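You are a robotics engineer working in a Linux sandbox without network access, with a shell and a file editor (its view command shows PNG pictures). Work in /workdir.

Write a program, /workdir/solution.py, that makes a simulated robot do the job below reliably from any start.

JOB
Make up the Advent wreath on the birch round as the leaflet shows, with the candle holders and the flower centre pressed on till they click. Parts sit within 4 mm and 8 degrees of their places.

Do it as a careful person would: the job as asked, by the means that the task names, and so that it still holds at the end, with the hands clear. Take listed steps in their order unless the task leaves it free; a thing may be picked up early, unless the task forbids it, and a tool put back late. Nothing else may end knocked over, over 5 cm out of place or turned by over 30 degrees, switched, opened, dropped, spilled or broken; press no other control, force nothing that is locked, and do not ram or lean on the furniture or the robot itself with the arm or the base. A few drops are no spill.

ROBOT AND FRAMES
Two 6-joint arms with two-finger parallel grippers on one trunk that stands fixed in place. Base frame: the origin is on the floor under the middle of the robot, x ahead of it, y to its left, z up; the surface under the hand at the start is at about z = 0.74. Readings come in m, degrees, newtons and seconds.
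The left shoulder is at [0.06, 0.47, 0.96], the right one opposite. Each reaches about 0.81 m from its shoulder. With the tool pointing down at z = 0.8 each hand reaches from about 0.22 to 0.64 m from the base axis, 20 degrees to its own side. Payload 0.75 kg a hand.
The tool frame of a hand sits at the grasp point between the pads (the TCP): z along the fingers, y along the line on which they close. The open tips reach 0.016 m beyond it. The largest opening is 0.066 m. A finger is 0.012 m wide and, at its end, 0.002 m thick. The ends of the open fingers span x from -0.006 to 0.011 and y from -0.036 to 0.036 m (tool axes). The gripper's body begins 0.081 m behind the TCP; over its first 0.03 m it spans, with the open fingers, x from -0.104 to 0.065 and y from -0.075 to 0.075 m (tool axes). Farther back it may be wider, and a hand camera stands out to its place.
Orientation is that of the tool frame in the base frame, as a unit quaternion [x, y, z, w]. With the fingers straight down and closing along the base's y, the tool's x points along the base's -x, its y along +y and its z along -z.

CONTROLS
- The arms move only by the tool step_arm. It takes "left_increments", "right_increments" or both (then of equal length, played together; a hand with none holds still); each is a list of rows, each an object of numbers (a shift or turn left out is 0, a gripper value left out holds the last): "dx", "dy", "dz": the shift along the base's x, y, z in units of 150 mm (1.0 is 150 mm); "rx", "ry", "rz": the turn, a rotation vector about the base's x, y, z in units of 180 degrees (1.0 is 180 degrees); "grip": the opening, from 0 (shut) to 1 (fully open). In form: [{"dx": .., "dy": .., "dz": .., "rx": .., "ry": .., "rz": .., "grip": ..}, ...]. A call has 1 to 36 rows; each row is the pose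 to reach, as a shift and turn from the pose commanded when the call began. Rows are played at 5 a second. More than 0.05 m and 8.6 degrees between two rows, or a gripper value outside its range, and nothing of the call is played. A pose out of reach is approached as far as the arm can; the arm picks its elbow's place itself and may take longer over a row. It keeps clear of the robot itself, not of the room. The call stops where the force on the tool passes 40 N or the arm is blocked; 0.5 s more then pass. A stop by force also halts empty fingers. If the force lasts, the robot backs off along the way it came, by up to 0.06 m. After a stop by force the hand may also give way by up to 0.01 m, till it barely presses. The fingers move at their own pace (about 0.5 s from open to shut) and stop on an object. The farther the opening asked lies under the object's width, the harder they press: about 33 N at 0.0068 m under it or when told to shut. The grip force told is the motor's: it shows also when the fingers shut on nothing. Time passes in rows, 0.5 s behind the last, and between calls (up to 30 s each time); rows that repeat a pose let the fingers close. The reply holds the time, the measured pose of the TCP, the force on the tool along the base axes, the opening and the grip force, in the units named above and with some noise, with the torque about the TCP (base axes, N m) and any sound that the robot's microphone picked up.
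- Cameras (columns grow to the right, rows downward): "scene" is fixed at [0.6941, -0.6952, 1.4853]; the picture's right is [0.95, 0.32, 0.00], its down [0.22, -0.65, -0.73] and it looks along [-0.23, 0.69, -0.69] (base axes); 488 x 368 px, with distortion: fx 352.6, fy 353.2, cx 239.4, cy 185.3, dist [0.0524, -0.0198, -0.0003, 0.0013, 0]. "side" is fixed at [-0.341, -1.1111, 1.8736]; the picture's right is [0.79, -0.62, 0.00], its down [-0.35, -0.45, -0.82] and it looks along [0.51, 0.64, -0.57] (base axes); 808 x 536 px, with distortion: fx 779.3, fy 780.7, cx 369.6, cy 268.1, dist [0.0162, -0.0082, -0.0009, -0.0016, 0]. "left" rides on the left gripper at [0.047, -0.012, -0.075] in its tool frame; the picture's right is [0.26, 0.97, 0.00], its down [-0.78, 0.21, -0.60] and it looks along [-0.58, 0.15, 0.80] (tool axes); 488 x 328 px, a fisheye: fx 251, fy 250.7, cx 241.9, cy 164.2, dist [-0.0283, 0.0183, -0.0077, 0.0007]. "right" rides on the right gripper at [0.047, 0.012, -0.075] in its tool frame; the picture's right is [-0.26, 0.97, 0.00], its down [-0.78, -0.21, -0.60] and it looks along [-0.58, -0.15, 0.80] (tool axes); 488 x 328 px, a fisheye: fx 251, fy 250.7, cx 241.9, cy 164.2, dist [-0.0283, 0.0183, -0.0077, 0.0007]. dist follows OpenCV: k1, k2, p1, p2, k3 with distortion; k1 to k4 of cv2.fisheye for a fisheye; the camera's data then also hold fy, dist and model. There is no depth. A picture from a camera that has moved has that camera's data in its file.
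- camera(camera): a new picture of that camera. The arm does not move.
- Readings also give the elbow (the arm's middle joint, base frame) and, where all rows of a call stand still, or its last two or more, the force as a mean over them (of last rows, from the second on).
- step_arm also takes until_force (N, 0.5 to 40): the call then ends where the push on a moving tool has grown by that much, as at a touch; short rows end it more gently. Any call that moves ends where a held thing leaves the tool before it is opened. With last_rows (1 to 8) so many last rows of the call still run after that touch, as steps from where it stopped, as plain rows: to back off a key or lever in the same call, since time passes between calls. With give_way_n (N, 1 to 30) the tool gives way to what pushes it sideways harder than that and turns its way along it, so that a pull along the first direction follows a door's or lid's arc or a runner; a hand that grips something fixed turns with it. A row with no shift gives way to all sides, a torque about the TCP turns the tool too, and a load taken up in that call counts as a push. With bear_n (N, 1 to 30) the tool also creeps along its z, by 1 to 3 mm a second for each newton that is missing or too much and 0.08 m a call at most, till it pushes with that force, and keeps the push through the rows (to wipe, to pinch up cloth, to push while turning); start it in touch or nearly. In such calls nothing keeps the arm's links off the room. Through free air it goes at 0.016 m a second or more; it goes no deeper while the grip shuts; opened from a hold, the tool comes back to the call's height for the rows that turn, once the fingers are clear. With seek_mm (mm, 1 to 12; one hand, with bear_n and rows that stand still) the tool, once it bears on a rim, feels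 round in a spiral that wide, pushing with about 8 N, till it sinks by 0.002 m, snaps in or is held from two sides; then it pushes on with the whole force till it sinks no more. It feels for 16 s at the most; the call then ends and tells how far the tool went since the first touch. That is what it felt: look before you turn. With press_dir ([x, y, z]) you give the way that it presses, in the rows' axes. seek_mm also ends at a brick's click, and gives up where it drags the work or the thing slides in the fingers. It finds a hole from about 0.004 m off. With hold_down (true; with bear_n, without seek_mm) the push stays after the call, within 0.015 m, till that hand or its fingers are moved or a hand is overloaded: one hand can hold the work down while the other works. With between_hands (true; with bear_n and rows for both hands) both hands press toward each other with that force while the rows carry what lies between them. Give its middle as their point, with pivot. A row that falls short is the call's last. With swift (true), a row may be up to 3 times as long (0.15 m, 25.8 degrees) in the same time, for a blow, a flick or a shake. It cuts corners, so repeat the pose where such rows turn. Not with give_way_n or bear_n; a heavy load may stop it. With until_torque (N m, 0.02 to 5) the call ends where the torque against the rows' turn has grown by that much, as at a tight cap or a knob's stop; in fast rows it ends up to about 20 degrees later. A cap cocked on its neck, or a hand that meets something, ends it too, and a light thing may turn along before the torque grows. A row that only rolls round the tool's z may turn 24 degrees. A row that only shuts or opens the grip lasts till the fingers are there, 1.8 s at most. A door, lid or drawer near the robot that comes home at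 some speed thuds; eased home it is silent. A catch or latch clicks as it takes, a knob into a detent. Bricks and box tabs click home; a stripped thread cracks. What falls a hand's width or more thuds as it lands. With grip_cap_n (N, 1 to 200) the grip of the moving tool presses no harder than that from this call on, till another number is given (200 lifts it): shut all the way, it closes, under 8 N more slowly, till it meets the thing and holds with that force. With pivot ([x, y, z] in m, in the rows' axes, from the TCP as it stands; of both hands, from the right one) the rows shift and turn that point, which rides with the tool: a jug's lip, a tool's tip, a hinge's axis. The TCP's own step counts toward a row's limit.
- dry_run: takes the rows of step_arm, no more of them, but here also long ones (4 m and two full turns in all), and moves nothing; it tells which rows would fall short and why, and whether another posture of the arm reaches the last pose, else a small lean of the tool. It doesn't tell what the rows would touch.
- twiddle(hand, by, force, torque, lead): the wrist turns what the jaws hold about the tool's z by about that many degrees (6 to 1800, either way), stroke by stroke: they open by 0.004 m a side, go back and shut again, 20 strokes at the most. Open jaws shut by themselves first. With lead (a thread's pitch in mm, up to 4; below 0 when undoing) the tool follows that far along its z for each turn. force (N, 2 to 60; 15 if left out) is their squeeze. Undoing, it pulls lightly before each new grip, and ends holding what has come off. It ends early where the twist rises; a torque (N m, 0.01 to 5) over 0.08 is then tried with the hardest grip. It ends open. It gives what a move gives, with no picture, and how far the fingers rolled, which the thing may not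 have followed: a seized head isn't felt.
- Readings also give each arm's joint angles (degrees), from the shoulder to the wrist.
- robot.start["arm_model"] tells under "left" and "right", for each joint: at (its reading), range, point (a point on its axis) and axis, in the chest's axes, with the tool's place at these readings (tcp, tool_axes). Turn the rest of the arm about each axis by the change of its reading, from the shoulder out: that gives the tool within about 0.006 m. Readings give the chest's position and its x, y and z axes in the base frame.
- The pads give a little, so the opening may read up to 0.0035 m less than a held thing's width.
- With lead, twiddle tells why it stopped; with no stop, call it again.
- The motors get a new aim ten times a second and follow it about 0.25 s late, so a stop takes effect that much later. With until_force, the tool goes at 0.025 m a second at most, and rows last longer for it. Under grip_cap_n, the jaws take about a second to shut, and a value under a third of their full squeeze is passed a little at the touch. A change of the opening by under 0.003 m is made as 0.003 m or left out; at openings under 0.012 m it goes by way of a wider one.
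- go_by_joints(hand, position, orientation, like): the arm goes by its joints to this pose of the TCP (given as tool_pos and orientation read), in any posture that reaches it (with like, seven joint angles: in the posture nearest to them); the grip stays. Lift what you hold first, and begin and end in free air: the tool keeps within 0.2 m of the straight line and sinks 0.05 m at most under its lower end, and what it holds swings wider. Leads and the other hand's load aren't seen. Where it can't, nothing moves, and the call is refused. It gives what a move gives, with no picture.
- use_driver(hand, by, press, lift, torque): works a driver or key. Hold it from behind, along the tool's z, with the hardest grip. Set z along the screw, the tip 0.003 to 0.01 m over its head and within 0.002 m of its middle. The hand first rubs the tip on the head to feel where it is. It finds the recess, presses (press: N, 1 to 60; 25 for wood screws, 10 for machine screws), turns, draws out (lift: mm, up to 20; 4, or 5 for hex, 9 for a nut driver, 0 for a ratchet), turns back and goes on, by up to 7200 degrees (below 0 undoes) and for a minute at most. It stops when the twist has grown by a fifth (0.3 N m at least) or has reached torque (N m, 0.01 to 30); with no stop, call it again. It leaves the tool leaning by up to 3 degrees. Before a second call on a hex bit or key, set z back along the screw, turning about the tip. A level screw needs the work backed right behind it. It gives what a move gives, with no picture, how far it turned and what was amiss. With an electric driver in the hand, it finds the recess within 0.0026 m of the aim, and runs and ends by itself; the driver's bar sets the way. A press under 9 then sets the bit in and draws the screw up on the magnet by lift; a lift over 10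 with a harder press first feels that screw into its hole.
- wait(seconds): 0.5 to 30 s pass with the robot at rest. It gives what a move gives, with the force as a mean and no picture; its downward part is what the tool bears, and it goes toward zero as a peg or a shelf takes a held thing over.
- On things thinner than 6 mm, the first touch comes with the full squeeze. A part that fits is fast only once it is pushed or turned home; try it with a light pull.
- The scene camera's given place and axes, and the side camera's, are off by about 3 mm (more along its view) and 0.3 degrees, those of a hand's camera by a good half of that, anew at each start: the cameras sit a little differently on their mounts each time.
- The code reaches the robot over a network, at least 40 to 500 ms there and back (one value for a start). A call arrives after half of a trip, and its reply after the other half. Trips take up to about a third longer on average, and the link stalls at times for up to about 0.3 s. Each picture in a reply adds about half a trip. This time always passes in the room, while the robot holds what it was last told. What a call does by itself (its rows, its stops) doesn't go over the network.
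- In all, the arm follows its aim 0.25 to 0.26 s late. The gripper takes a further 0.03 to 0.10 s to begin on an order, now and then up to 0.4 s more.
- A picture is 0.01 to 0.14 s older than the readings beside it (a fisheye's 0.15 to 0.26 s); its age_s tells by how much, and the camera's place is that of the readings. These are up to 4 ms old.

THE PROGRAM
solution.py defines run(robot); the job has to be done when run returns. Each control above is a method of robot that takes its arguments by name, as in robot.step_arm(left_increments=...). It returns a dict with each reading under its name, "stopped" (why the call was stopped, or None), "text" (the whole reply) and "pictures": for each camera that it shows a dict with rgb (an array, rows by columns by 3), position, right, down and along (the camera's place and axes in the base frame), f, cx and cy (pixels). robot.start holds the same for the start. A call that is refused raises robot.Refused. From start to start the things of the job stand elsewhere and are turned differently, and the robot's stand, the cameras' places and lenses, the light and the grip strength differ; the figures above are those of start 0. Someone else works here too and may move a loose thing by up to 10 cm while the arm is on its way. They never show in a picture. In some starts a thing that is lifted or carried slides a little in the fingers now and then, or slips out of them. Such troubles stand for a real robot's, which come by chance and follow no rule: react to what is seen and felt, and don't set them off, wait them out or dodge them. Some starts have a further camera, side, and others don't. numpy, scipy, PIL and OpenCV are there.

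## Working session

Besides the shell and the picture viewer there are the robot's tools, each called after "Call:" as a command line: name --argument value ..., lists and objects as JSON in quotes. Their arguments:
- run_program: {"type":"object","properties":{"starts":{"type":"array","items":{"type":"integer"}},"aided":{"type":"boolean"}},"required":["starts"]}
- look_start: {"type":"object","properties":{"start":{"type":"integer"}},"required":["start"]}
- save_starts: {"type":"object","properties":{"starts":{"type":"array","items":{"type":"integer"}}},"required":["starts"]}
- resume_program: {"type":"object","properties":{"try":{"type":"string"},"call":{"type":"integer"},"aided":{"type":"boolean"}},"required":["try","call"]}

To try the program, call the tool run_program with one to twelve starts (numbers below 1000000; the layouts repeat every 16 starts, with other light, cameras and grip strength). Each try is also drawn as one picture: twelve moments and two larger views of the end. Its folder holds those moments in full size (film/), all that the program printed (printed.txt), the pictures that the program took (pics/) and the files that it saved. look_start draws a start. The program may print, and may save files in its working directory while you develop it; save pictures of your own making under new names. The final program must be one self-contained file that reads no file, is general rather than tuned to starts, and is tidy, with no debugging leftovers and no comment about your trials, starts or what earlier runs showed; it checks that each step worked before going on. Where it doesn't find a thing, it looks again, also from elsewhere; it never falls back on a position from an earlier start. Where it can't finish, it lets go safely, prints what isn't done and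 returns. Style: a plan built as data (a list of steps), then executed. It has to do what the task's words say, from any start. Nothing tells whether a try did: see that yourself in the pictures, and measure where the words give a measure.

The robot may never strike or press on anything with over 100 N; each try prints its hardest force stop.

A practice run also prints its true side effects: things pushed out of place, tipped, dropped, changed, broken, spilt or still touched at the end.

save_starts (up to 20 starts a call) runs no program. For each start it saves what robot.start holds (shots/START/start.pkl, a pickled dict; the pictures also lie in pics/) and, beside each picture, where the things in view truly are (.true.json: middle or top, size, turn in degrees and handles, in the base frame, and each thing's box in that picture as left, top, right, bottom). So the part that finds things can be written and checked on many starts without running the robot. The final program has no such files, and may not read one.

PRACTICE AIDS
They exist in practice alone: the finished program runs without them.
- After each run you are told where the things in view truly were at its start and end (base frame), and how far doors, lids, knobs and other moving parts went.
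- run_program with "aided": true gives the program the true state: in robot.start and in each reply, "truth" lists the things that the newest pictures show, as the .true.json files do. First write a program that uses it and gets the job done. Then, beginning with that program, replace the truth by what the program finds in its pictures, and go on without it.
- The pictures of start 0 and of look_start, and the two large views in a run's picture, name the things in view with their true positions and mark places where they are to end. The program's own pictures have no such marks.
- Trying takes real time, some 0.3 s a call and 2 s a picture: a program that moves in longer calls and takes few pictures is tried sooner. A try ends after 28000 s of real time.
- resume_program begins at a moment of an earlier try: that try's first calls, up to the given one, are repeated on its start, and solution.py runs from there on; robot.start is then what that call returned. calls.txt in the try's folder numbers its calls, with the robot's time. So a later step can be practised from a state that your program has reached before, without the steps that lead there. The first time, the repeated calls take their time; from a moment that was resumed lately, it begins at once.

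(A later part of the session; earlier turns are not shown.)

```bash
cd /workdir; cat src/a4_world.py; cat src/a7_moves.py; cat src/dev.py
```

```text
# ------------------------------------------------------------------- world

def lathe(rings, count):
    """Points on circles about the z axis, each given by height and radius."""
    circle = heading(np.arange(count) * 2 * np.pi / count)
    return (rings[:, None, :1] * UP + rings[:, None, 1:] * circle).reshape(-1, 3)


class Kind:
    """A sort of part: convex round pieces, and any leaves.

    A piece has a colour, the mm by which its outline may stray, and rings of (height, radius) in mm above the foot.
    """

    def __init__(self, name, pieces, middle, core, bore=None, leaves=0, leaf=()):
        self.name, self.middle, self.core, self.leaves = name, middle * MM, core * MM, leaves
        self.colour, sections = pieces[-1][0], [np.array(rings, float) for _, _, rings in pieces]
        self.pieces = [(colour, rough * MM, lathe(np.array(rings) * MM, 36)) for colour, rough, rings in pieces]
        self.bore = None if bore is None else np.array(bore) * MM
        if leaves:
            blade = np.array([(x, side * y, z) for x, y, z in leaf for side in (-1, 1)]) * MM
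            self.pieces += [(self.colour, 2 * MM, blade @ rot_z(2 * np.pi * k / leaves)) for k in range(leaves)]
            sections.append(np.array([(0, leaf[-1][0] / 2), (0, leaf[-1][0]), (3, leaf[-1][0])]))
        self.rings = np.vstack(sections) * MM
        self.hull = lathe(self.rings, 24 if leaves else 12)
        self.height, self.radius = self.rings.max(0)
        solid = np.zeros((200, 200), np.uint8)
        for rings in sections:
            fill(solid, np.vstack([rings[:, ::-1], rings[:, ::-1] * [0, 1]]) + [0, 40], 1)
        self.gaps = (distance_transform_edt(1 - solid) - distance_transform_edt(solid) + solid) * MM

    def distance(self, height, radius):
        place = np.stack([height / MM + 40, radius / MM], -1)
        cell = np.clip(place, 0, 199)
        return self.gaps[tuple(np.rint(cell).astype(int).T)].T + norm(place - cell) * MM

    def at(self, middle, axis=UP, spin=0.0):
        return Part(self, pose(middle - self.middle * axis, swing(UP, axis) @ rot_z(spin)))


PIN = ("pin", 0, [(0, 1.9), (0.8, 2.75), (16, 2.75)])
BALL = [(37.7 - 16.75 * np.cos(a), 16.75 * np.sin(a)) for a in np.linspace(0, np.pi, 19)]
GREEN = Kind("green leaf whorl", [("green", 0.5, [(0, 8), (12, 8)])], 4, 34, (12, 2.9), 6,
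             [(0, 0, 4), (20, 15, 4), (31, 17.2, 4), (41, 15.8, 4.7), (51, 10.8, 5.2), (58, 5.8, 5.6), (64.3, 0, 6)])
RED = Kind("red petal whorl", [("red", 0.5, [(0, 8), (12, 8)])], 4, 30, (12, 2.9), 7,
           [(0, 0, 4), (17, 13.5, 4), (27, 14.7, 4), (35, 12.5, 4.7), (42, 8.8, 5.2), (47, 4.9, 5.6), (52, 0, 6)])
CENTRE = Kind("flower centre", [("brass", 0.1, [(0, 8.7), (12.5, 8.8), (14.2, 8.6), (17.3, 4.5)])], 8, 8, (0, 3.3))
HOLDER = Kind("candle holder", [("brass", 0, [(0, 3), (0.6, 3.75), (16, 3.75)]), ("brass", 0.3, [(14.6, 12), (17.1, 18.7), (17.6, 18.7)]),
                                ("brass", 0.8, [(36, 13.7), (37, 13.7)]), ("brass", 0.3, [(16, 12.4), (35, 12.4)])], 26, 13, (36.5, 12.2))
CONE = Kind("pine cone pick", [PIN, ("scales", 1.5, [(15, 9), (19, 15), (26, 17.5), (35, 17.5), (45, 12.5), (54, 5)])], 33, 16)
BAUBLE = Kind("bauble pick", [PIN, ("brass", 0.2, [(15.4, 6), (23, 6)]), ("pink", 0.2, BALL)], 37.7, 17)
CANDLE = Kind("red candle", [("red", 0.1, [(0, 9.5), (1, 10.3), (86, 10.3), (96, 3)])], 48, 10)
ROUND = Kind("birch round", [("wood", 2, [(0, 133), (25, 133)]), ("green", 0, [(25, 3), (58, 3)])], 25, 133)
STOCK = {GREEN: 1, RED: 1, CANDLE: 4, BAUBLE: 4, CONE: 4, HOLDER: 4, CENTRE: 1}


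@dataclass(eq=False)
class Part:
    """A part with its frame: the origin is its foot and z is its axis."""
    kind: Kind
    frame: np.ndarray

    @property
    def foot(self):
        return self.frame[:3, 3]

    @property
    def axis(self):
        return self.frame[:3, 2]

    @property
    def middle(self):
        return self.foot + self.kind.middle * self.axis

    @property
    def tilt(self):
        return angle_between(self.axis, UP)

    @property
    def points(self):
        return carry(self.frame, self.kind.hull)

    def moved(self, frame):
        return Part(self.kind, frame @ self.frame)

    def changed(self, change):
        """The part shifted by change[:3] and turned about its middle by change[3:]."""
        return self.moved(pose(self.middle + change[:3], turn(change[3:])) @ pose(-self.middle))

    def change_from(self, other):
        return np.r_[self.middle - other.middle, turn_of(self.frame[:3, :3] @ other.frame[:3, :3].T)]

    def distance(self, points):
        offset = points - self.foot
        height = offset @ self.axis
        return self.kind.distance(height, norm(offset - height[..., None] * self.axis))


def lattice(xs, ys, zs):
    return np.stack(np.meshgrid(xs, ys, zs), -1).reshape(-1, 3) * MM


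def finger_points(opening, side):
    """Points on one finger, in the tool frame."""
    points = []
    for z in (16, 12, 7, 2, -4, -11, -19, -28, -38, -50, -63, -76):
        low, high, thick = (np.interp(z, (-76, -50, 16), ends) for ends in ((-20, -24, -4), (20, 28, 7), (26, 28, 2)))
        points.append(lattice(np.linspace(low, high, 3), side * (opening / MM / 2 + np.array([0, thick])), [z]))
    return np.vstack(points)


HAND_BODY = np.vstack([lattice((-20, 0, 20), np.linspace(-75, 75, 11), (-100, -76)),
                       lattice((-40, 18), (-22, 0, 22), np.linspace(-230, -85, 7)),
                       lattice((-112, -90, -68), (-22, 0, 22), (-140, -96)),
                       lattice((44, 66), (-20, 0, 20), (-85,)), lattice((57,), (-20, 0, 20), (-73,))])


def hand_points(opening):
    return np.vstack([finger_points(opening, -1), finger_points(opening, 1), HAND_BODY])


def block(x, y, z):
    """A box between these bounds: its frame and half sizes."""
    bounds = np.array([x, y, z], float)
    return pose(bounds.mean(1)), np.diff(bounds)[:, 0] / 2


HOLE_DEPTH = 0.015
MAT_BLOCKS = ([block((-0.16, 0.16), (-0.42, 0.42), (0, MAT_TOP))]
              + [block((-0.12, 0.12), (y - 0.015, y + 0.015), (0, RACK_TOP)) for y in RACK_ROWS])
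STATION_BLOCKS = [block((-0.174, 0.062), (0.463, 0.8), (0, 0.823)),
                  (pose([0.185, 0, MAT_TOP], rot_y(31 * DEG)) @ pose([0.1, 0, 0.15]), np.array([0.1, 0.23, 0.16])),
                  block((-0.4, 0.6), (-1, 1), (0, TABLE_TOP))]


class World:
    """What is known of the table: the station, the mat with its racks, the round and the parts."""

    def __init__(self, arms):
        self.arms, self.calibration = arms, Calibration(arms)
        self.loose, self.filled, self.vanished, self.tried, self.redone = [], [], [], [], []
        self.station = STATION_BLOCKS
        arms[0].other, arms[1].other = arms[1], arms[0]

    def narrowed(self, margin):
        """This world with less of a margin round the box and the leaflet."""
        other = copy(self)
        other.station = [(frame, half - [margin, margin, 0]) for frame, half in STATION_BLOCKS]
        return other

    def without(self, part):
        other = copy(self)
        other.loose = [loose for loose in self.loose if loose is not part]
        return other

    @property
    def wreath(self):
        return flat_frame(*self.calibration.spot)

    @property
    def parts(self):
        return self.loose + [place.part.moved(self.wreath) for place in self.filled]

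    @property
    def holders(self):
        return [place for place in self.filled if place.kind is HOLDER]

    def missing(self, kind):
        return STOCK[kind] - sum(part.kind is kind for part in self.parts)

    def lose(self, part):
        """Note that a part is no longer where it was; the Trouble to raise."""
        self.loose = self.without(part).loose
        self.vanished.append(part)
        return Trouble(f"lost sight of the {part.kind.name}")

    @property
    def mat(self):
        return flat_frame(*self.calibration.mat)

    @property
    def round(self):
        return ROUND.at(self.calibration.middle)

    @property
    def blocks(self):
        mat = self.mat
        return [(mat @ frame, half) for frame, half in MAT_BLOCKS + self.station]

    def fixed_distance(self, points):
        gaps = self.round.distance(points)
        for frame, half in self.blocks:
            beyond = np.abs(carry(inverse(frame), points)) - half
            gaps = np.minimum(gaps, norm(np.maximum(beyond, 0)) + np.minimum(beyond.max(-1), 0))
        return gaps

    def in_sight(self, eye, points):
        """Which points no rack, box or leaflet hides from an eye, and which aren't sunk into the round."""
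        free = self.round.distance(points) > -1.5 * MM
        for frame, half in self.blocks[1:-1]:
            start, way = carry(inverse(frame), eye), (points - eye) @ frame[:3, :3] + 1e-9
            near, far = (-np.sign(way) * half - start) / way, (np.sign(way) * half - start) / way
            free &= np.maximum(near.max(-1), 0) > np.minimum(far.min(-1), 1)
        return free

    def distance(self, points):
        """How far each point is from everything known."""
        gaps, flat = self.fixed_distance(points), points.reshape(-1, 3)
        low, high = flat.min(0) - 0.1, flat.max(0) + 0.1
        for part in self.parts:
            if np.all((low < part.middle) & (part.middle < high)):
                gaps = np.minimum(gaps, part.distance(points))
        return gaps

    def clearance(self, points):
        return self.distance(points).min()

    def taken(self, point, margin):
        return any(part.distance(point[None])[0] < margin for part in self.parts)

    def socketed(self, part):
        """Whether a part stands on the stem, if it is one for that, or else in a hole or a holder."""
        miss = part.foot - (self.calibration.middle[None] if part.kind in (GREEN, RED, CENTRE) else self.calibration.holes())
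        highest = 0.033 if part.kind in (RED, CENTRE) else 0.008 if part.kind in (GREEN, CANDLE) else -0.005
        return part.tilt < 12 * DEG and np.any((norm(miss[:, :2]) < 5 * MM) & (miss[:, 2] > -0.022) & (miss[:, 2] < highest))


# ------------------------------------------------------------------ travel

TRAVEL_GAP, PARTS_TOP = 0.018, 0.797


def raised(arm, tool, lift):
    """A tool frame lifted, and drawn in as far as the arm's reach demands."""
    tool = shifted(tool, lift * UP)
    wrist = tool[:3, 3] - WRIST_TO_TCP * tool[:3, 2] - arm.shoulder
    excess = norm(wrist[:2]) - np.sqrt((WRIST_REACH - 2 * MM)**2 - wrist[2]**2)
    return shifted(tool, -max(excess, 0) * heading(bearing(wrist)))


def travel(world, arm, tool, opening=None, alone=True, **options):
    """Go to a tool frame over everything on the table, as low as is safe."""
    other = arm.other
    if alone:
        park(world, other)
    shape = np.vstack([arm.shape, hand_points(opening)]) if opening else arm.shape
    start, neighbour = arm.tool, cKDTree(carry(other.tool, other.shape))

    def gaps(frame):
        """The room to all that is known, and the height over small parts that may not be."""
        points = carry(frame, shape)
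        room = min(world.clearance(points), neighbour.query(points, distance_upper_bound=0.05)[0].min() - 0.012)
        return np.array([room, points[:, 2].min() - PARTS_TOP])

    at_start, at_end = (np.minimum(gaps(end), TRAVEL_GAP) - 2 * MM for end in (start, tool))
    for level in (0, 0.82, 0.85, 0.88, 0.91, 0.95, 1.0):
        up, down = (raised(arm, end, max(level - end[2, 3], 0)) for end in (start, tool))
        rise = between(start, up, 0.02) if level > start[2, 3] else []
        fall = between(down, tool, 0.015) if level > tool[2, 3] else []
        across = sweep(arm.shoulder, arm.joints_for(up), arm.joints_for(down))
        frames, needs = [arm.tool_at(q) for q in across], [at_start] * len(rise) + [at_end] * len(fall)
        for frame in frames:
            ramps = [least + 0.3 * norm((frame - end)[:3, 3]) for least, end in ((at_start, start), (at_end, tool))]
            needs.append(np.minimum(np.min(ramps, axis=0), TRAVEL_GAP))
        if all(np.all(gaps(frame) > need) for frame, need in zip(rise + fall + frames, needs)):
            break
    else:
        if tool is not arm.home:
            raise Trouble("no free way")
    arm.drive([arm.joints_for(frame) for frame in rise] + across + [arm.joints_for(frame) for frame in fall],
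              grip=opening, **options)


def park(world, arm):
    if not arm.parked:
        travel(world, arm, arm.home, alone=False)


def at_ease(arm, tool):
    """How awkward a tool frame is for an arm; None if it is out of reach."""
    q = solve(arm.shoulder, tool)
    if q is None:
        return None
    stretch = norm(tool[:3, 3] - WRIST_TO_TCP * tool[:3, 2] - arm.shoulder)
    return (max(0, stretch - 0.555) / 0.025)**2 + (max(0, 28 * DEG - q[4]) / (9 * DEG))**2 + (q[3] / 2.2)**2 + (q[5] / 3)**2


def looking(arm, target, yaw, lean, distance, below=17 * DEG):
    """The tool frame whose camera has a target this far off, in the clear part of its picture."""
    rotation = attitude(yaw, lean)
    return pose(target - rotation @ (distance * np.array([-np.sin(below), 0, np.cos(below)]) + arm.mount[:3, 3]), rotation)


def face(world, arm, target, aside, dip, distance, beside=None):
    """Turn a camera on a target from as near to the wished side, dip and distance as is free and in reach.

    Points that the other hand may take up are given as beside; without them it is parked.
    """
    options, shape = [], hand_points(MAX_OPENING)
    neighbour = cKDTree(np.zeros((1, 3)) if beside is None else beside)
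    for astray in np.arange(-90, 91, 15) * DEG:
        for steeper in np.array([-12, 0, 12, 25, 40]) * DEG:
            for farther in (0, 0.03, 0.07, 0.11, 0.15):
                for below in np.array([12, 24, 36]) * DEG:
                    yaw = bearing(target - arm.shoulder) + aside + astray
                    tool = looking(arm, target, yaw, np.pi / 2 - dip - steeper - below, distance + farther, below)
                    effort = at_ease(arm, tool)
                    if effort is not None:
                        options.append((0.15 * effort + (astray / 0.6)**2 + (steeper / 0.25)**2 + farther / 0.04 + 2 * abs(below - 0.4), tool))
    for _, tool in sorted(options, key=lambda option: option[0]):
        eye = carry(tool, arm.mount[:3, 3])
        sight, hand = target + unit(eye - target) * np.arange(0.03 if beside is not None else 0.045, distance, 0.01)[:, None], carry(tool, shape)
        if world.clearance(sight) > 6 * MM and world.clearance(hand) > 0.02 and neighbour.query(hand)[0].min() > 0.035:
            travel(world, arm, tool, opening=MAX_OPENING, alone=beside is None, rest=1)
            return True
    return False


def look_at(world, arm, target, aside, dip, distance):
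    return arm.look() if face(world, arm, target, aside, dip, distance) else None


import pickle, time, traceback
np.set_printoptions(precision=1, suppress=True, linewidth=220)
REC = None
class Rec:
    """dev recorder"""
    def __init__(s, robot):
        s._r=robot; s.start=robot.start; s.Refused=robot.Refused; s.log=[]; s.n=0; s.t=0; s.world=None; s.f=open('debug.txt','w')
    def __getattr__(s, name):
        f=getattr(s._r,name)
        def g(**kw):
            o=f(**kw); s.n+=1; s.t=o.get('time',s.t)
            e={k:v for k,v in o.items()}; e['n']=s.n
            if name=='camera':
                e['pictures']={c:{**p,'rgb':cv2.imencode('.jpg',p['rgb'],[1,97,cv2.IMWRITE_JPEG_SAMPLING_FACTOR,cv2.IMWRITE_JPEG_SAMPLING_FACTOR_444])[1]} for c,p in o['pictures'].items()}
                w=s.world; e['q']={a.side:a.q for a in w.arms}; e['world']=dict(state=w.calibration.state.copy(),loose=[(p.kind.name,p.frame) for p in w.loose],filled=[(p.kind.name,p.part.frame) for p in w.filled],
                    arms={a.side:(a.mount,a.white,a.width,a.load and (a.load.kind.name,a.load.frame)) for a in w.arms})
            s.log.append((name,kw,e))
            ex=[l for l in o['text'].split('\n') if not l.startswith(('left_','right_','chest','time','taken','truth')) and 'joints allow' not in l and 'stops so far' not in l]
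            if ex or o['stopped']: debug('   #',o['stopped'],[l[:260] for l in ex])
            return o
        return g
def show(x):
    if isinstance(x,Part): return '<%s foot %s tilt %.0f az %.0f>'%(x.kind.name,x.foot/MM,x.tilt/DEG,bearing(x.axis if not x.kind.leaves else x.frame[:3,0])/DEG)
    if isinstance(x,(float,np.floating)): return '%.2f'%x
    if isinstance(x,tuple): return '('+' '.join(map(show,x))+')'
    return str(x)
def debug(*a,**k):
    if REC is None: print(*map(show,a)); return
    line='%d|%.0f '%(REC.n,REC.t)+' '.join(map(show,a)); REC.f.write(line+'\n'); REC.f.flush()
    REC.log.append(('mark',a[0],dict(n=REC.n,state=REC.world.calibration.state.copy(),parts=[(x.kind.name,x.frame) for x in a if isinstance(x,Part)])))
    if a[0] in('TROUBLE',): print(line)
_World=World
class World(_World):
    def __init__(s,arms):
        super().__init__(arms)
        if REC: REC.world=s
_run=run
def run(robot):
    global REC
    REC=Rec(robot); t0=time.process_time()
    try: (globals().get('main') or _run)(REC)
    except Exception: debug('TROUBLE',traceback.format_exc())
    finally: pickle.dump(REC.log,open('log.pkl','wb')); print('cpu %.0f s, filled %d'%(time.process_time()-t0,len(REC.world.filled)))
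```

```bash
cd /workdir; cat t90.py; ls
```

```text
from t81 import *
R=Run('020_start58')
for n in list(range(667,686,2))+[700,760]:
    W=state(R,n); a,o=W.arms; print(n,R.calls[n][0],'F',a.force,'Fo',o.force,'oq',(o.q/DEG).round(2).tolist(),'otcp',o.tool[:3,3]/MM)
W=state(R,675)
for a in W.arms: print(a.side,'wrist',carry(a.tool,[0,0,-WRIST_TO_TCP])/MM,'elbow',np.array(a.reply[a.side+'_elbow'])/MM,'dir',a.tool[:3,2].round(2).tolist())
a,o=W.arms; A,O=carry(a.tool,a.shape),carry(o.tool,o.shape); d,j=cKDTree(O).query(A); i=d.argmin(); print(d[i]/MM,a.shape[i]/MM,o.shape[j[i]]/MM,A[i]/MM,O[j[i]]/MM)
save('a',sheet([cv2.resize(R.view(n).rgb[::-1,::-1].copy(),None,fx=1.5,fy=1.5) for n in (666,667)],2))
__pycache__
build.sh
cal.pkl
common.py
dl.py
dl2.py
dots.py
e7cal.pkl
ed.py
lib.py
lib2.py
mount.pkl
o1.txt
o2.txt
p1.py
p2.py
pics
plant.py
rp.py
runs
sc.py
shape.py
shots
sim.py
solution.py
sp.py
src
src_016
src_019
src_020
src_old
src_pre17
st.py
start0
t1.py
t10.py
t11.py
t12.py
t13.py
t14.py
t15.py
t16.py
t17.py
t18.py
t19.py
t2.py
t20.py
t21.py
t22.py
t23.py
t24.py
t25.py
t26.py
t27.py
t28.py
t29.py
t3.py
t30.py
t31.py
t32.py
t33.py
t34.py
t35.py
t36.py
t37.py
t38.py
t39.py
t4.py
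t40.py
t41.py
t42.py
t43.py
t44.py
t45.py
t46.py
t47.py
t48.py
t49.py
t5.py
t50.py
t51.py
t52.py
t53.py
t54.py
t55.py
t56.py
t57.py
t58.py
t59.py
t6.py
t60.py
t61.py
t62.py
t63.py
t64.py
t65.py
t66.py
t67.py
t68.py
t69.py
t7.py
t70.py
t71.py
t72.py
t73.py
t74.py
t75.py
t76.py
t77.py
t78.py
t79.py
t8.py
t80.py
t81.py
t82.py
t83.py
t84.py
t85.py
t86.py
t87.py
t88.py
t89.py
t9.py
t90.py
v
```

View /workdir/v/a.png

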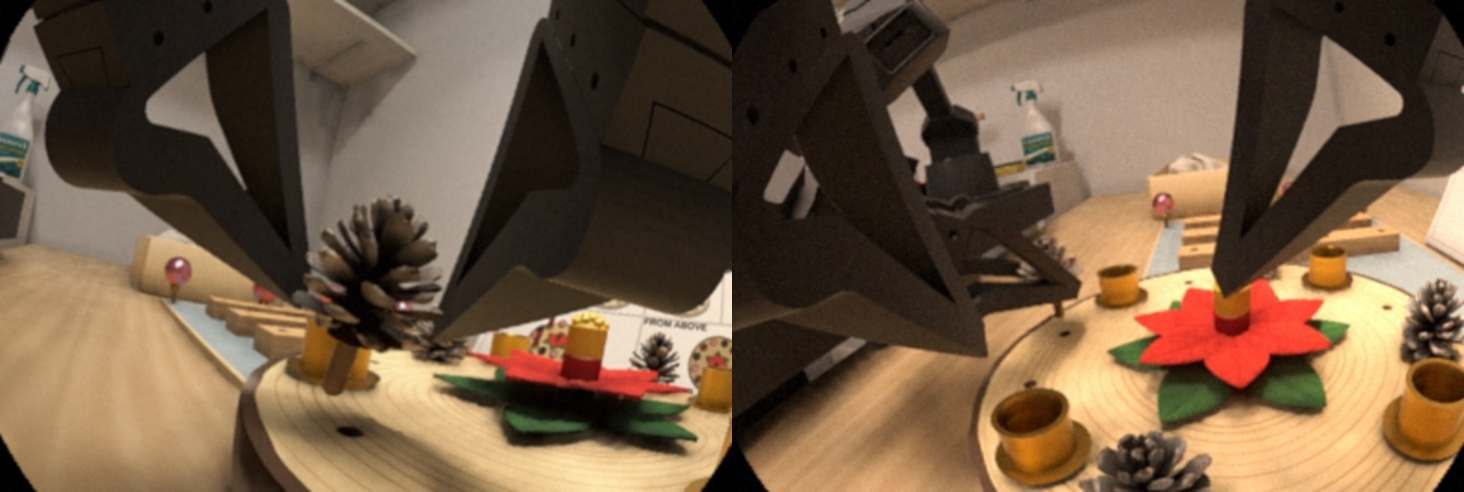

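```bash
cd /workdir; python dl2.py 020_start58 655-700 2>&1 | cut -c1-230 | head -90; cat t81.py; cat t80.py
```

```text
 blocked@662 blocked@683
from rp import *
def state(R,n):
    """world at call n (arm q from replies)"""
    v=R.view(max(m for m in R.cams if m<=n)); W=v.W
    for a in W.arms:
        a.read(R.calls[max(m for m in R.calls if m<=n and R.calls[m][0]!='camera')][2]); a.other=W.arms[1-W.arms.index(a)]
    return W
if __name__=='__main__':
  for s,n,hole in ((32,695,4),(32,850,4),(32,886,4),(33,485,1),(33,579,4),(33,647,4),(43,530,4),(47,698,4),(47,734,4)):
    R=Run('019_start%d'%s); W=state(R,n); arm,helper=W.arms
    place=Place(CONE,hole,ROUND_TOP-HOLE_DEPTH,ROUND_TOP); mouth=mouth_of(W,place)+4*MM*UP
    room=np.vstack([carry(shifted(arm.tool, shift), np.vstack([arm.shape, hand_points(arm.width + 0.016)])) for shift in (0 * UP, (place.foot - place.mouth - 0.016) * UP, 0.04 * way_back(arm.tool))])
    facing=bearing(np.cross(arm.tool[:3,1],UP)); nat=bearing(mouth-helper.shoulder); nb=cKDTree(room); shape=hand_points(MAX_OPENING)
    print(s,n,'tcp',arm.tool[:3,3]/MM,'mouth',mouth/MM,'facing %.0f lean %.0f natural %.0f'%(facing/DEG,angle_between(arm.tool[:3,2],-UP)/DEG,nat/DEG))
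    row=[]
    for yaw in np.arange(-180,180,15):
        best='    .'; why=set()
        for far in (0.17,0.2,0.24,0.28,0.32):
            for dip in (26,38,14,51,66):
                for below in (24,12,36):
                    tool=looking(helper,mouth,yaw*DEG,(90-dip-below)*DEG,far,below*DEG)
                    if at_ease(helper,tool) is None: continue
                    eye=carry(tool,helper.mount[:3,3]); sight=mouth+unit(eye-mouth)*np.arange(.03,.17,.01)[:,None]; hand=carry(tool,shape)
                    ok=[W.clearance(sight)>6*MM,W.clearance(hand)>.02,nb.query(hand)[0].min()>.035]
                    why|={'shn'[i] for i in range(3) if not ok[i]}
                    if all(ok) and best=='    .': best='%d/%d'%(far*100,dip)
        if why or best!='    .': row.append('%d:%s'%(yaw,best if best!='    .' else ''.join(sorted(why))))
    print('   ',*row)
import glob,re,sys,numpy as np
for d in sorted(glob.glob(f'runs/{sys.argv[1]}_start*')):
    L=[re.match(r'(\d+)\|(\d+) (.*)',l) for l in open(d+'/debug.txt')]; L=[(int(m[1]),m[3].strip()) for m in L if m]
    L=[x for x in L if not x[1].startswith(('nudge','got','#','holes'))]; kind=None; out=[]
    for i,(n,t) in enumerate(L):
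        if t.startswith('MOVE'): kind=t.split()[2] if t.split()[1]!='bauble' else 'bauble'
        if t.startswith('in hand') and L[i-1][1].startswith('sink') and i+1<len(L) and L[i+1][1]=='blocked':
            k=re.match(r'in hand \[.*?\] (\S+) <.*tilt (\d+).*off (.*)',t); s=re.match(r'sink \[(.*?)\] (\S+)',L[i-1][1])
            out.append('%s@%d %s t%s push%s'%(kind,n,re.sub(r'\s+',' ',k[3]),k[2],s[2]))
    print(d[-7:],'; '.join(out))
```

```bash
cd /workdir; python t90.py 2>&1 | cut -c1-220; sed -n 1,400p runs/020_start58/debug.txt >/dev/null; awk -F'|' '$1>=664 && $1<=686' runs/020_start58/debug.txt | cut -c1-200 | head -70
```

```text
667 camera F [-0.5  1.2  1.4] Fo [-0.5 -0.9  0.8] oq [37.3, 50.52, -31.11, 43.73, 67.14, -96.82] otcp [443.9 -16.8 850.5]
669 step_arm F [-2.8  7.3  2.9] Fo [-1.3 -0.6  0.8] oq [37.28, 50.56, -31.1, 43.78, 67.13, -96.84] otcp [444.  -16.9 850.2]
671 step_arm F [-0.1  3.3  4.4] Fo [-0.3 -0.6  0.4] oq [37.28, 50.57, -31.1, 43.78, 67.12, -96.85] otcp [443.9 -16.9 850. ]
673 step_arm F [-2.5  7.9  5.2] Fo [-0.7 -0.2  0.6] oq [37.28, 50.58, -31.1, 43.77, 67.11, -96.85] otcp [443.9 -16.9 849.9]
675 step_arm F [-4.5  8.3  7.8] Fo [-0.4 -0.2  0.5] oq [37.28, 50.6, -31.1, 43.79, 67.15, -96.83] otcp [443.8 -16.9 849.8]
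677 step_arm F [-4.6  8.5  8.2] Fo [-0.7 -0.1  0.1] oq [37.28, 50.6, -31.1, 43.79, 67.14, -96.84] otcp [443.8 -16.9 849.7]
679 step_arm F [ 2.3 -6.9  9.2] Fo [ 0.1 -0.1  1.7] oq [37.28, 50.62, -31.1, 43.81, 67.13, -96.9] otcp [443.8 -16.8 849.6]
681 step_arm F [ 2.4 -8.1 10. ] Fo [-0.6 -0.8  0.2] oq [37.28, 50.63, -31.08, 43.84, 67.11, -96.86] otcp [443.8 -16.9 849.4]
683 step_arm F [ 2.  -8.2 11.1] Fo [-0.6  0.2 -0.1] oq [37.28, 50.66, -31.11, 43.84, 67.12, -96.86] otcp [443.8 -16.8 849.3]
685 step_arm F [ 0.7 -4.  -3.4] Fo [1.  0.3 0.1] oq [37.28, 50.67, -31.1, 43.84, 67.12, -96.86] otcp [443.7 -16.8 849.2]
700 step_arm F [-1.5  7.6  6. ] Fo [-1.7  0.   0.7] oq [37.29, 50.69, -31.07, 43.84, 67.12, -96.87] otcp [443.5 -16.8 848.9]
760 step_arm F [ 0.5 -4.3 12.2] Fo [0.  0.6 0.5] oq [37.3, 50.82, -31.11, 43.79, 67.11, -96.93] otcp [443.6 -16.6 847.7]
left wrist [246.6 -23.3 904.7] elbow [ 167.9  209.  1077.9] dir [0.66, 0.58, -0.48]
right wrist [ 498.4 -132.8 1003. ] elbow [ 275.  -307.  1104.1] dir [-0.27, 0.58, -0.77]
31.592891559220647 [-20. -75. -76.] [-6.7 38.5  7. ] [384.1  -3.3 859.5] [404.8 -24.6 848.8]
667|1305 holes [[4], [4, 11]] 0.43 [478.4  65.7  -0.9]
667|1305 in hand [-1.2  0.4 -1.5  0.4 -1.8 -0.6] 0.42 <pine cone pick foot [378.5  94.  785.2] tilt 2 az -162> off [-0.9  0.1 12.2]
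667|1305 hover [-1.8  0.1 12.2]
667|1305 nudge [ 1.5  2.1 -8.6] want [ 1.8 -0.1 -5.5] exp [ 1.3  1.  -5.6] [0.18, 0.56, 0.06, 0.07, -0.53, -0.57]
668|1307    got [ 1.5  0.9 -8.2] [0.17, 0.71, 0.33, 0.22, -1.01, -0.79]
668|1307 hover [-0.3  1.1  4. ]
668|1307 nudge [ 1.  -3.5  2.9] want [ 0.3 -1.1 -1. ] exp [ 0.4 -0.7 -0.6] [0.01, 0.28, -0.44, 0.0, 0.15, 0.31]
669|1308    got [ 0.3 -0.3 -0.1] [0.02, 0.28, -0.49, -0.01, 0.32, 0.42]
669|1308 hover [-0.   0.8  3.9]
669|1308 nudge [-0.2 -0.9 -1.1] want [ 0.  -0.8 -1. ] exp [ 0.3 -0.6 -1. ] [0.0, 0.27, -0.32, 0.0, 0.05, 0.03]
670|1309    got [ 0.5 -1.1 -0.1] [-0.01, 0.3, -0.57, 0.02, 0.26, 0.14]
670|1309 hover [ 0.5 -0.3  3.8]
670|1309 nudge [-2.1 -0.8 -1.7] want [-0.5  0.3 -1. ] exp [-0.3  0.4 -1.4] [-0.02, 0.17, -0.0, -0.01, 0.01, -0.03]
671|1310    got [ 0.1 -0.1  0. ] [-0.01, 0.04, -0.04, 0.07, 0.01, 0.03]
671|1310 hover [ 0.6 -0.5  3.8]
671|1310 nudge [-0.3 -0.  -0.9] want [-0.6  0.5 -1. ] exp [-0.3  0.4 -1.5] [-0.01, 0.18, -0.0, -0.01, 0.0, -0.08]
672|1311    got [-0.1  0.1  0.1] [-0.02, 0.03, -0.03, 0.02, 0.08, -0.13]
672|1311 hover [ 0.5 -0.4  3.8]
672|1311 nudge [-0.8 -0.2 -0.7] want [-0.5  0.4 -1. ] exp [-0.5  0.3 -1.4] [-0.04, 0.17, -0.0, -0.02, -0.0, -0.09]
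673|1312    got [ 0.  -0.1 -0.1] [-0.0, 0.06, -0.09, -0.0, 0.06, 0.03]
673|1312 hover [ 0.6 -0.5  3.8]
673|1312 nudge [ 0.1 -0.1 -1.1] want [-0.6  0.5 -1. ] exp [-0.3  0.5 -1.8] [-0.01, 0.22, -0.0, -0.01, -0.01, -0.1]
674|1313    got [ 0. -0. -0.] [-0.02, 0.04, -0.03, 0.05, 0.04, -0.01]
674|1313 hover [ 0.6 -0.5  3.7]
674|1313 nudge [-0.3 -0.3 -0.8] want [-0.6  0.5 -1. ] exp [-0.4  0.5 -2. ] [-0.02, 0.24, -0.01, -0.02, -0.01, -0.09]
675|1314    got [-0.  -0.2 -0. ] [-0.04, 0.07, -0.08, 0.07, 0.06, 0.01]
675|1314 hover [ 0.6 -0.8  3.7]
675|1314 nudge [-0.2 -0.2 -1. ] want [-0.6  0.8 -1. ] exp [-0.4  0.5 -2.1] [-0.02, 0.25, -0.02, -0.04, -0.02, -0.1]
676|1316    got [ 0.  -0.1 -0. ] [-0.0, 0.03, -0.05, 0.01, 0.02, 0.0]
676|1316 hover [ 0.6 -0.9  3.7]
676|1316 nudge [ 0.2 -0.1 -0.7] want [-0.6  0.9 -1. ] exp [-0.3  0.5 -2. ] [-0.01, 0.24, -0.03, -0.02, -0.03, -0.07]
677|1316    got [ 0.1 -0.2 -0.1] [-0.03, 0.08, -0.08, 0.08, 0.04, -0.01]
677|1316 hover [ 0.7 -1.1  3.6]
677|1316 nudge [-1.4  1.5  2.2] want [-0.7  1.1 -1. ] exp [-0.7  1.1 -1.2] [-0.02, 0.0, 0.29, -0.04, -0.06, -0.23]
678|1318    got [-0.  -0.2  0. ] [-0.01, -0.01, -0.01, -0.03, -0.01, -0.21]
678|1318 hover [ 0.6 -1.3  3.6]
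678|1318 nudge [ 0.3  1.  -0.5] want [-0.6  1.3 -1. ] exp [-0.5  1.3 -1.4] [-0.0, 0.0, 0.36, -0.01, -0.14, -0.15]
679|1319    got [ 0.  -0.1 -0.1] [-0.16, 0.01, 0.31, 0.51, -0.1, -0.28]
679|1319 hover [ 0.6 -1.4  3.5]
679|1319 nudge [ 1.9  1.6 -0. ] want [-0.6  1.4 -1. ] exp [-0.6  1.2 -2.1] [0.07, 0.0, 0.29, -0.25, -0.26, -0.0]
680|1320    got [ 0.  -0.2  0. ] [-0.02, 0.01, 0.01, 0.06, -0.02, -0.0]
680|1320 hover [ 0.7 -1.5  3.5]
680|1320 nudge [-0.6  0.4 -0.3] want [-0.7  1.5 -1. ] exp [-0.8  1.6 -1.9] [0.01, 0.0, 0.41, -0.12, -0.17, -0.06]
681|1321    got [ 0.2  0.1 -0. ] [-0.03, -0.14, 0.36, 0.22, -0.26, -0.23]
681|1321 hover [ 0.9 -1.4  3.5]
681|1321 nudge [-0.1  0.6 -0.1] want [-0.9  1.4 -1. ] exp [-0.9  1.3 -1.5] [0.02, 0.0, 0.25, -0.23, -0.07, -0.03]
682|1322    got [-0.  0.  0.] [-0.01, -0.03, 0.06, 0.02, -0.04, -0.06]
682|1322 hover [ 0.9 -1.4  3.5]
682|1322 nudge [-1.   0.1 -1. ] want [-0.9  1.4 -1. ] exp [-1.   1.2 -1.5] [0.0, 0.0, 0.26, -0.22, -0.06, -0.14]
683|1323    got [ 0.1  0.1 -0. ] [-0.02, -0.05, 0.16, 0.11, -0.09, -0.3]
683|1323 blocked
```

```bash
cd /workdir; cat src/a1_geometry.py; cat rp.py; cat dl2.py; cat t87.py
```

```text
"""Make up the Advent wreath on the birch round.

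Both arms calibrate themselves on the holes of the round. Every part is then
found with a hand camera, gripped, measured again in the fingers, set in its
place and checked. Lengths are in metres and angles in radians.
"""
from contextlib import contextmanager, suppress
from copy import copy
from dataclasses import dataclass, replace
from functools import cached_property
from itertools import chain, islice, product

import cv2
import numpy as np
from scipy.ndimage import distance_transform_edt
from scipy.optimize import least_squares
from scipy.spatial import cKDTree
from scipy.spatial.transform import Rotation

MM, DEG = 1e-3, np.pi / 180
UP = np.array([0.0, 0.0, 1.0])


class Trouble(Exception):
    """A step did not go as planned."""


class Stopped(Trouble):
    """The robot broke off a move."""


# ---------------------------------------------------------------- geometry

def rot_x(a):
    c, s = np.cos(a), np.sin(a)
    return np.array([[1, 0, 0], [0, c, -s], [0, s, c]])


def rot_y(a):
    c, s = np.cos(a), np.sin(a)
    return np.array([[c, 0, s], [0, 1, 0], [-s, 0, c]])


def rot_z(a):
    c, s = np.cos(a), np.sin(a)
    return np.array([[c, -s, 0], [s, c, 0], [0, 0, 1]])


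def turn(vector):
    """The rotation matrix of a rotation vector."""
    return cv2.Rodrigues(np.asarray(vector, float))[0]


def turn_of(matrix):
    """The rotation vector of a rotation matrix."""
    return Rotation.from_matrix(matrix).as_rotvec()


def pose(position, rotation=np.eye(3)):
    result = np.eye(4)
    result[:3, :3], result[:3, 3] = rotation, position
    return result


def inverse(frame):
    return pose(-frame[:3, 3] @ frame[:3, :3], frame[:3, :3].T)


def carry(frame, points):
    """Points given in a frame, expressed in that frame's parent."""
    return np.asarray(points) @ frame[:3, :3].T + frame[:3, 3]


def shifted(frame, shift):
    return pose(frame[:3, 3] + shift, frame[:3, :3])


def norm(vectors):
    return np.sqrt(np.sum(np.square(vectors), axis=-1))


def unit(vectors):
    return np.asarray(vectors) / np.maximum(norm(vectors), 1e-12)[..., None]


def angle_between(a, b):
    return np.arccos(np.clip(np.sum(unit(a) * unit(b), axis=-1), -1, 1))


def wrap(angle, period=2 * np.pi):
    return (angle + period / 2) % period - period / 2


def heading(angle):
    return np.stack([np.cos(angle), np.sin(angle), np.zeros_like(angle)], axis=-1)


def bearing(vector):
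    return np.arctan2(vector[..., 1], vector[..., 0])


def swing(source, target):
    """The smallest rotation that takes one direction to another."""
    axis = np.cross(source, target)
    if norm(axis) < 1e-9:
        axis = np.cross(source, [0.6, 0.8, 0.0])
    return turn(unit(axis) * angle_between(source, target))


def attitude(yaw, lean):
    """Fingers down, tips leaning out along the yaw, closing line level."""
    return rot_z(yaw) @ rot_y(-lean) @ np.diag([-1.0, 1.0, -1.0])


# -------------------------------------------------------------- kinematics

UPPER_ARM, FOREARM, WRIST_TO_TCP = np.array([0.0597, 0.0, 0.30]), 0.30, 0.1997
WRIST_REACH = 0.600
LINK_TO_TOOL = np.array([[0.0, 0, 1], [0, 1, 0], [-1, 0, 0]])
JOINT_LOW = np.array([-170, -95, -80, -150, 12, -160]) * DEG
JOINT_HIGH = np.array([170, 66, 82, 150, 120, 160]) * DEG


def forward(shoulder, q):
    """The tool frame at these joint angles."""
    upper = rot_z(q[0]) @ rot_y(q[1])
    fore = upper @ rot_y(q[2])
    hand = fore @ rot_x(q[3]) @ rot_y(q[4]) @ rot_x(q[5])
    tcp = shoulder + upper @ UPPER_ARM + fore[:, 0] * FOREARM + hand[:, 0] * WRIST_TO_TCP
    return pose(tcp, hand @ LINK_TO_TOOL)


def backward(shoulder, tool):
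    """The joint angles, elbow up, that come nearest to a tool frame."""
    wrist = tool[:3, 3] - WRIST_TO_TCP * tool[:3, 2] - shoulder
    upper, span = norm(UPPER_ARM), norm(wrist)
    rise = np.arcsin(wrist[2] / span)
    at_shoulder = np.arccos(np.clip((upper**2 + span**2 - FOREARM**2) / (2 * upper * span), -1, 1))
    at_wrist = np.arccos(np.clip((FOREARM**2 + span**2 - upper**2) / (2 * FOREARM * span), -1, 1))
    waist, lift = bearing(wrist), np.arctan2(UPPER_ARM[2], UPPER_ARM[0]) - rise - at_shoulder
    w = (rot_z(waist) @ rot_y(at_wrist - rise)).T @ tool[:3, :3] @ LINK_TO_TOOL.T
    return np.array([waist, lift, at_wrist - rise - lift, np.arctan2(w[1, 0], -w[2, 0]),
                     np.arccos(np.clip(w[0, 0], -1, 1)), np.arctan2(w[0, 1], w[0, 2])])


def solve(shoulder, tool):
    """Joint angles for a tool frame, or None where the arm is not at ease or too near the trunk."""
    wrist = tool[:3, 3] - WRIST_TO_TCP * tool[:3, 2]
    if norm(wrist - shoulder) > WRIST_REACH or wrist[0] < np.interp(wrist[2], (1.0, 1.03), (0.22, 0.15)):
        return None
    q = backward(shoulder, tool)
    return q if np.all((q > JOINT_LOW) & (q < JOINT_HIGH)) else None


def jacobian(function, x, step=1e-5):
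    base = function(x)
    return np.stack([(function(x + d) - base) / step for d in np.eye(len(x)) * step], axis=-1)

"""replay of dev runs"""
import glob,pickle,sys
for f in sorted(glob.glob('/workdir/src/a*.py'))+['/workdir/src/z_plan.py']: exec(open(f).read())
from common import save
np.set_printoptions(precision=1,suppress=True,linewidth=220)
def show(x):
    if isinstance(x,Part): return '<%s foot %s tilt %.0f az %.0f>'%(x.kind.name,x.foot/MM,x.tilt/DEG,bearing(x.axis)/DEG)
    return '%.2f'%x if isinstance(x,(float,np.floating)) else str(x)
def debug(*a,**k): print(*map(show,a))
KINDS={k.name:k for k in (GREEN,RED,HOLDER,CONE,BAUBLE,CANDLE,CENTRE)}
P=lambda x: x and Part(KINDS[x[0]],x[1])
class FA(Arm):
    def __init__(s,side): s.side=side; s.shoulder=np.array([.06,.47 if side=='left' else -.47,.96]); s.home=pose([0.36,0.5*np.sign(s.shoulder[1]),1.0],attitude(0,10*DEG))
class FP:
    def __init__(s,p): s.part=p; s.kind=p.kind; s.hole=None if norm(p.foot[:2])<.01 else int(round((bearing(p.foot)/DEG-45)/30))%12
class Run:
    def __init__(s,d):
        s.d=glob.glob(f'/workdir/runs/*{d}')[-1] if '_' in d else d; s.L=pickle.load(open(s.d+'/log.pkl','rb'))
        s.cams={e['n']:(k,e) for n,k,e in s.L if n=='camera' and k['camera']!='scene'}; s.calls={e['n']:(n,k,e) for n,k,e in s.L if n!='mark'}
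        s.marks=[(k,e['n'],[P(x) for x in e['parts']]) for n,k,e in s.L if n=='mark']
        s.last=list(s.cams.values())[-1][1]['world']
    def view(s,n,nxt=False):
        k,e=s.cams[n]; w=e['world']; W=World([FA('left'),FA('right')]); W.calibration.state[:]=w['state']
        if nxt: W.calibration.state[:]=s.cams[min(m for m in s.cams if m>n)][1]['world']['state']
        for a in W.arms: mb,a.white,a.width,l=w['arms'][a.side]; a.mount=mb; a.q=e['q'][a.side] if 'q' in e else backward(a.shoulder,camera_frame(e['pictures'][k['camera']])@inverse(mb)); a.load=P(l); a.white=s.last['arms'][a.side][1]
        W.loose=[P(x) for x in w['loose']]; W.filled=[FP(P(x)) for x in w['filled']]
        a=W.arms[k['camera']=='right']; p=dict(e['pictures'][a.side]); p['rgb']=cv2.imdecode(p['rgb'],1); v=View(p,a); a.q=v.q; v.W=W; v.n=n; v.truth=e.get('truth'); v.parts=[q for t,m,ps in s.marks if m==n for q in ps]
        return v
    def views(s,a,b): return [s.view(n) for n in s.cams if a<=n<=b]
def sheet(ims,n):
    ims=list(ims)
    while len(ims)%n: ims.append(np.zeros_like(ims[0]))
    return np.vstack([np.hstack(ims[i:i+n]) for i in range(0,len(ims),n)])
def crop(v,parts,half=80,size=320,txt='',at=None,dots=(),gain=True):
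    c=v.project(parts[0].middle if at is None else at); f=size/(2*half)
    im=cv2.warpAffine(v.rgb,np.array([[-f,0,size/2+f*c[0]],[0,-f,size/2+f*c[1]]]),(size,size),flags=cv2.INTER_CUBIC)
    if gain: im=(255*(im/255)**.7).astype(np.uint8)
    for p,col in zip(parts,((0,255,0),(0,255,255),(255,255,255))):
        for _,_,Q,_ in outline(v,p,3):
            for u in (c-v.project(Q))*f+size/2: cv2.circle(im,tuple(np.round(u*8).astype(int).tolist()),5,col,-1,cv2.LINE_AA,3)
    for d in dots:
        u=(c-v.project(d))*f+size/2; cv2.drawMarker(im,tuple(np.round(u).astype(int).tolist()),(0,80,255),cv2.MARKER_CROSS,9,1)
    cv2.putText(im,txt or str(v.n),(2,14),0,.5,(255,255,0),1); return im
def strip(run,ns,half=80,size=320,cols=5,name='strip'):
    R=Run(run); ims=[]
    for n in (ns if isinstance(ns,list) else [n for n in R.cams if ns[0]<=n<=ns[1]]):
        v=R.view(n); ps=v.parts or ([v.arm.load.moved(v.tool)] if v.arm.load else []); W=R.view(n,n<max(R.cams)).W
        ims.append(crop(v,ps,half,size,at=None if ps else carry(v.tool,[0,0,.04]),dots=list(W.calibration.holes()[:12])+[np.r_[W.calibration.spot[:2],STEM_TOP]]))
    save(name,sheet(ims,cols))
if __name__=='__main__':
    a=sys.argv; ns=tuple(map(int,a[2].split('-'))) if '-' in a[2] else list(map(int,a[2].split(',')))
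    strip(a[1],ns,*map(int,a[3:]))
import sys,glob,re
d=glob.glob(f'/workdir/runs/*{sys.argv[1]}')[-1]; a,b=map(int,sys.argv[2].split('-')) if len(sys.argv)>2 else (0,99999); keep=sys.argv[3].split(',') if len(sys.argv)>3 else 'MOVE,TURN,TROUBLE,placed,blocked,#,search,laid'.split(',')
out='';lasth=''
for l in open(d+'/debug.txt'):
    m=re.match(r'(\d+)\|(\d+) (.*)',l)
    if not m or not a<=int(m[1])<=b: continue
    t=m[3].strip()
    if not any(t.startswith(s) for s in keep): continue
    t=re.sub(r'\[\s+','[',re.sub(r'\s+',' ',t)); t=re.sub(r'<[a-z ]+ foot ','<',t).replace(' ]',']').replace('np.float32','')
    if t.startswith('in hand'):
        k=re.match(r'in hand \[.*?\] (\S+) <.*tilt (\d+).*off (.*)',t); out+=' %s:%s t%s'%(m[1],k[3],k[2])
    elif t.startswith(('peck','hover','lower')): out+=' '+t[0]+re.search(r'\[.*?\]',t)[0]
    elif t.startswith('#'):
        t=re.sub(r'out of reach, approached as far as the arm can: row \d+ \(row \d+: ','OOR ',t).replace('# None ','#'); k=re.sub(r'[\d.]+','',t)[:40]
        if 'snap' in t: out+=' SNAP@'+m[1]
        elif k==lasth: out+='+'
        else: out+=' '+m[1]+t[:110]
        lasth=k
    elif t.startswith('blocked'): out+=' blocked@'+m[1]
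    else: out+='\n'+m[1]+' '+t[:170]; lasth=''
print(out)
"""presses: hole, arm, lean, force at click"""
import glob,re,sys
for d in sorted(glob.glob('runs/019_start*')+glob.glob('runs/020_start*')):
    out=[];cur=None
    for l in open(d+'/debug.txt'):
        m=re.match(r'(\d+)\|\d+ +(.*)',l)
        if not m: continue
        t=m[2]
        if t.startswith('MOVE'):
            k=re.match(r'MOVE (.*) (\w+) (left|right) (\S+) ',t); cur=None
            if 'holder' in t or 'centre' in t: cur=[k[2][0]+k[3][0]+'%.0f'%float(k[4]),0,0]; out.append(cur)
        if cur and t.startswith('press'):
            cur[1]=max(cur[1],float(re.findall(r'\[(.*?)\]',t)[1].split()[2])); cur[2]+='wiggle' in t
    print(d[-2:],*['%s:%.0f%s'%(a,b,'W'*c) for a,b,c in out])
```

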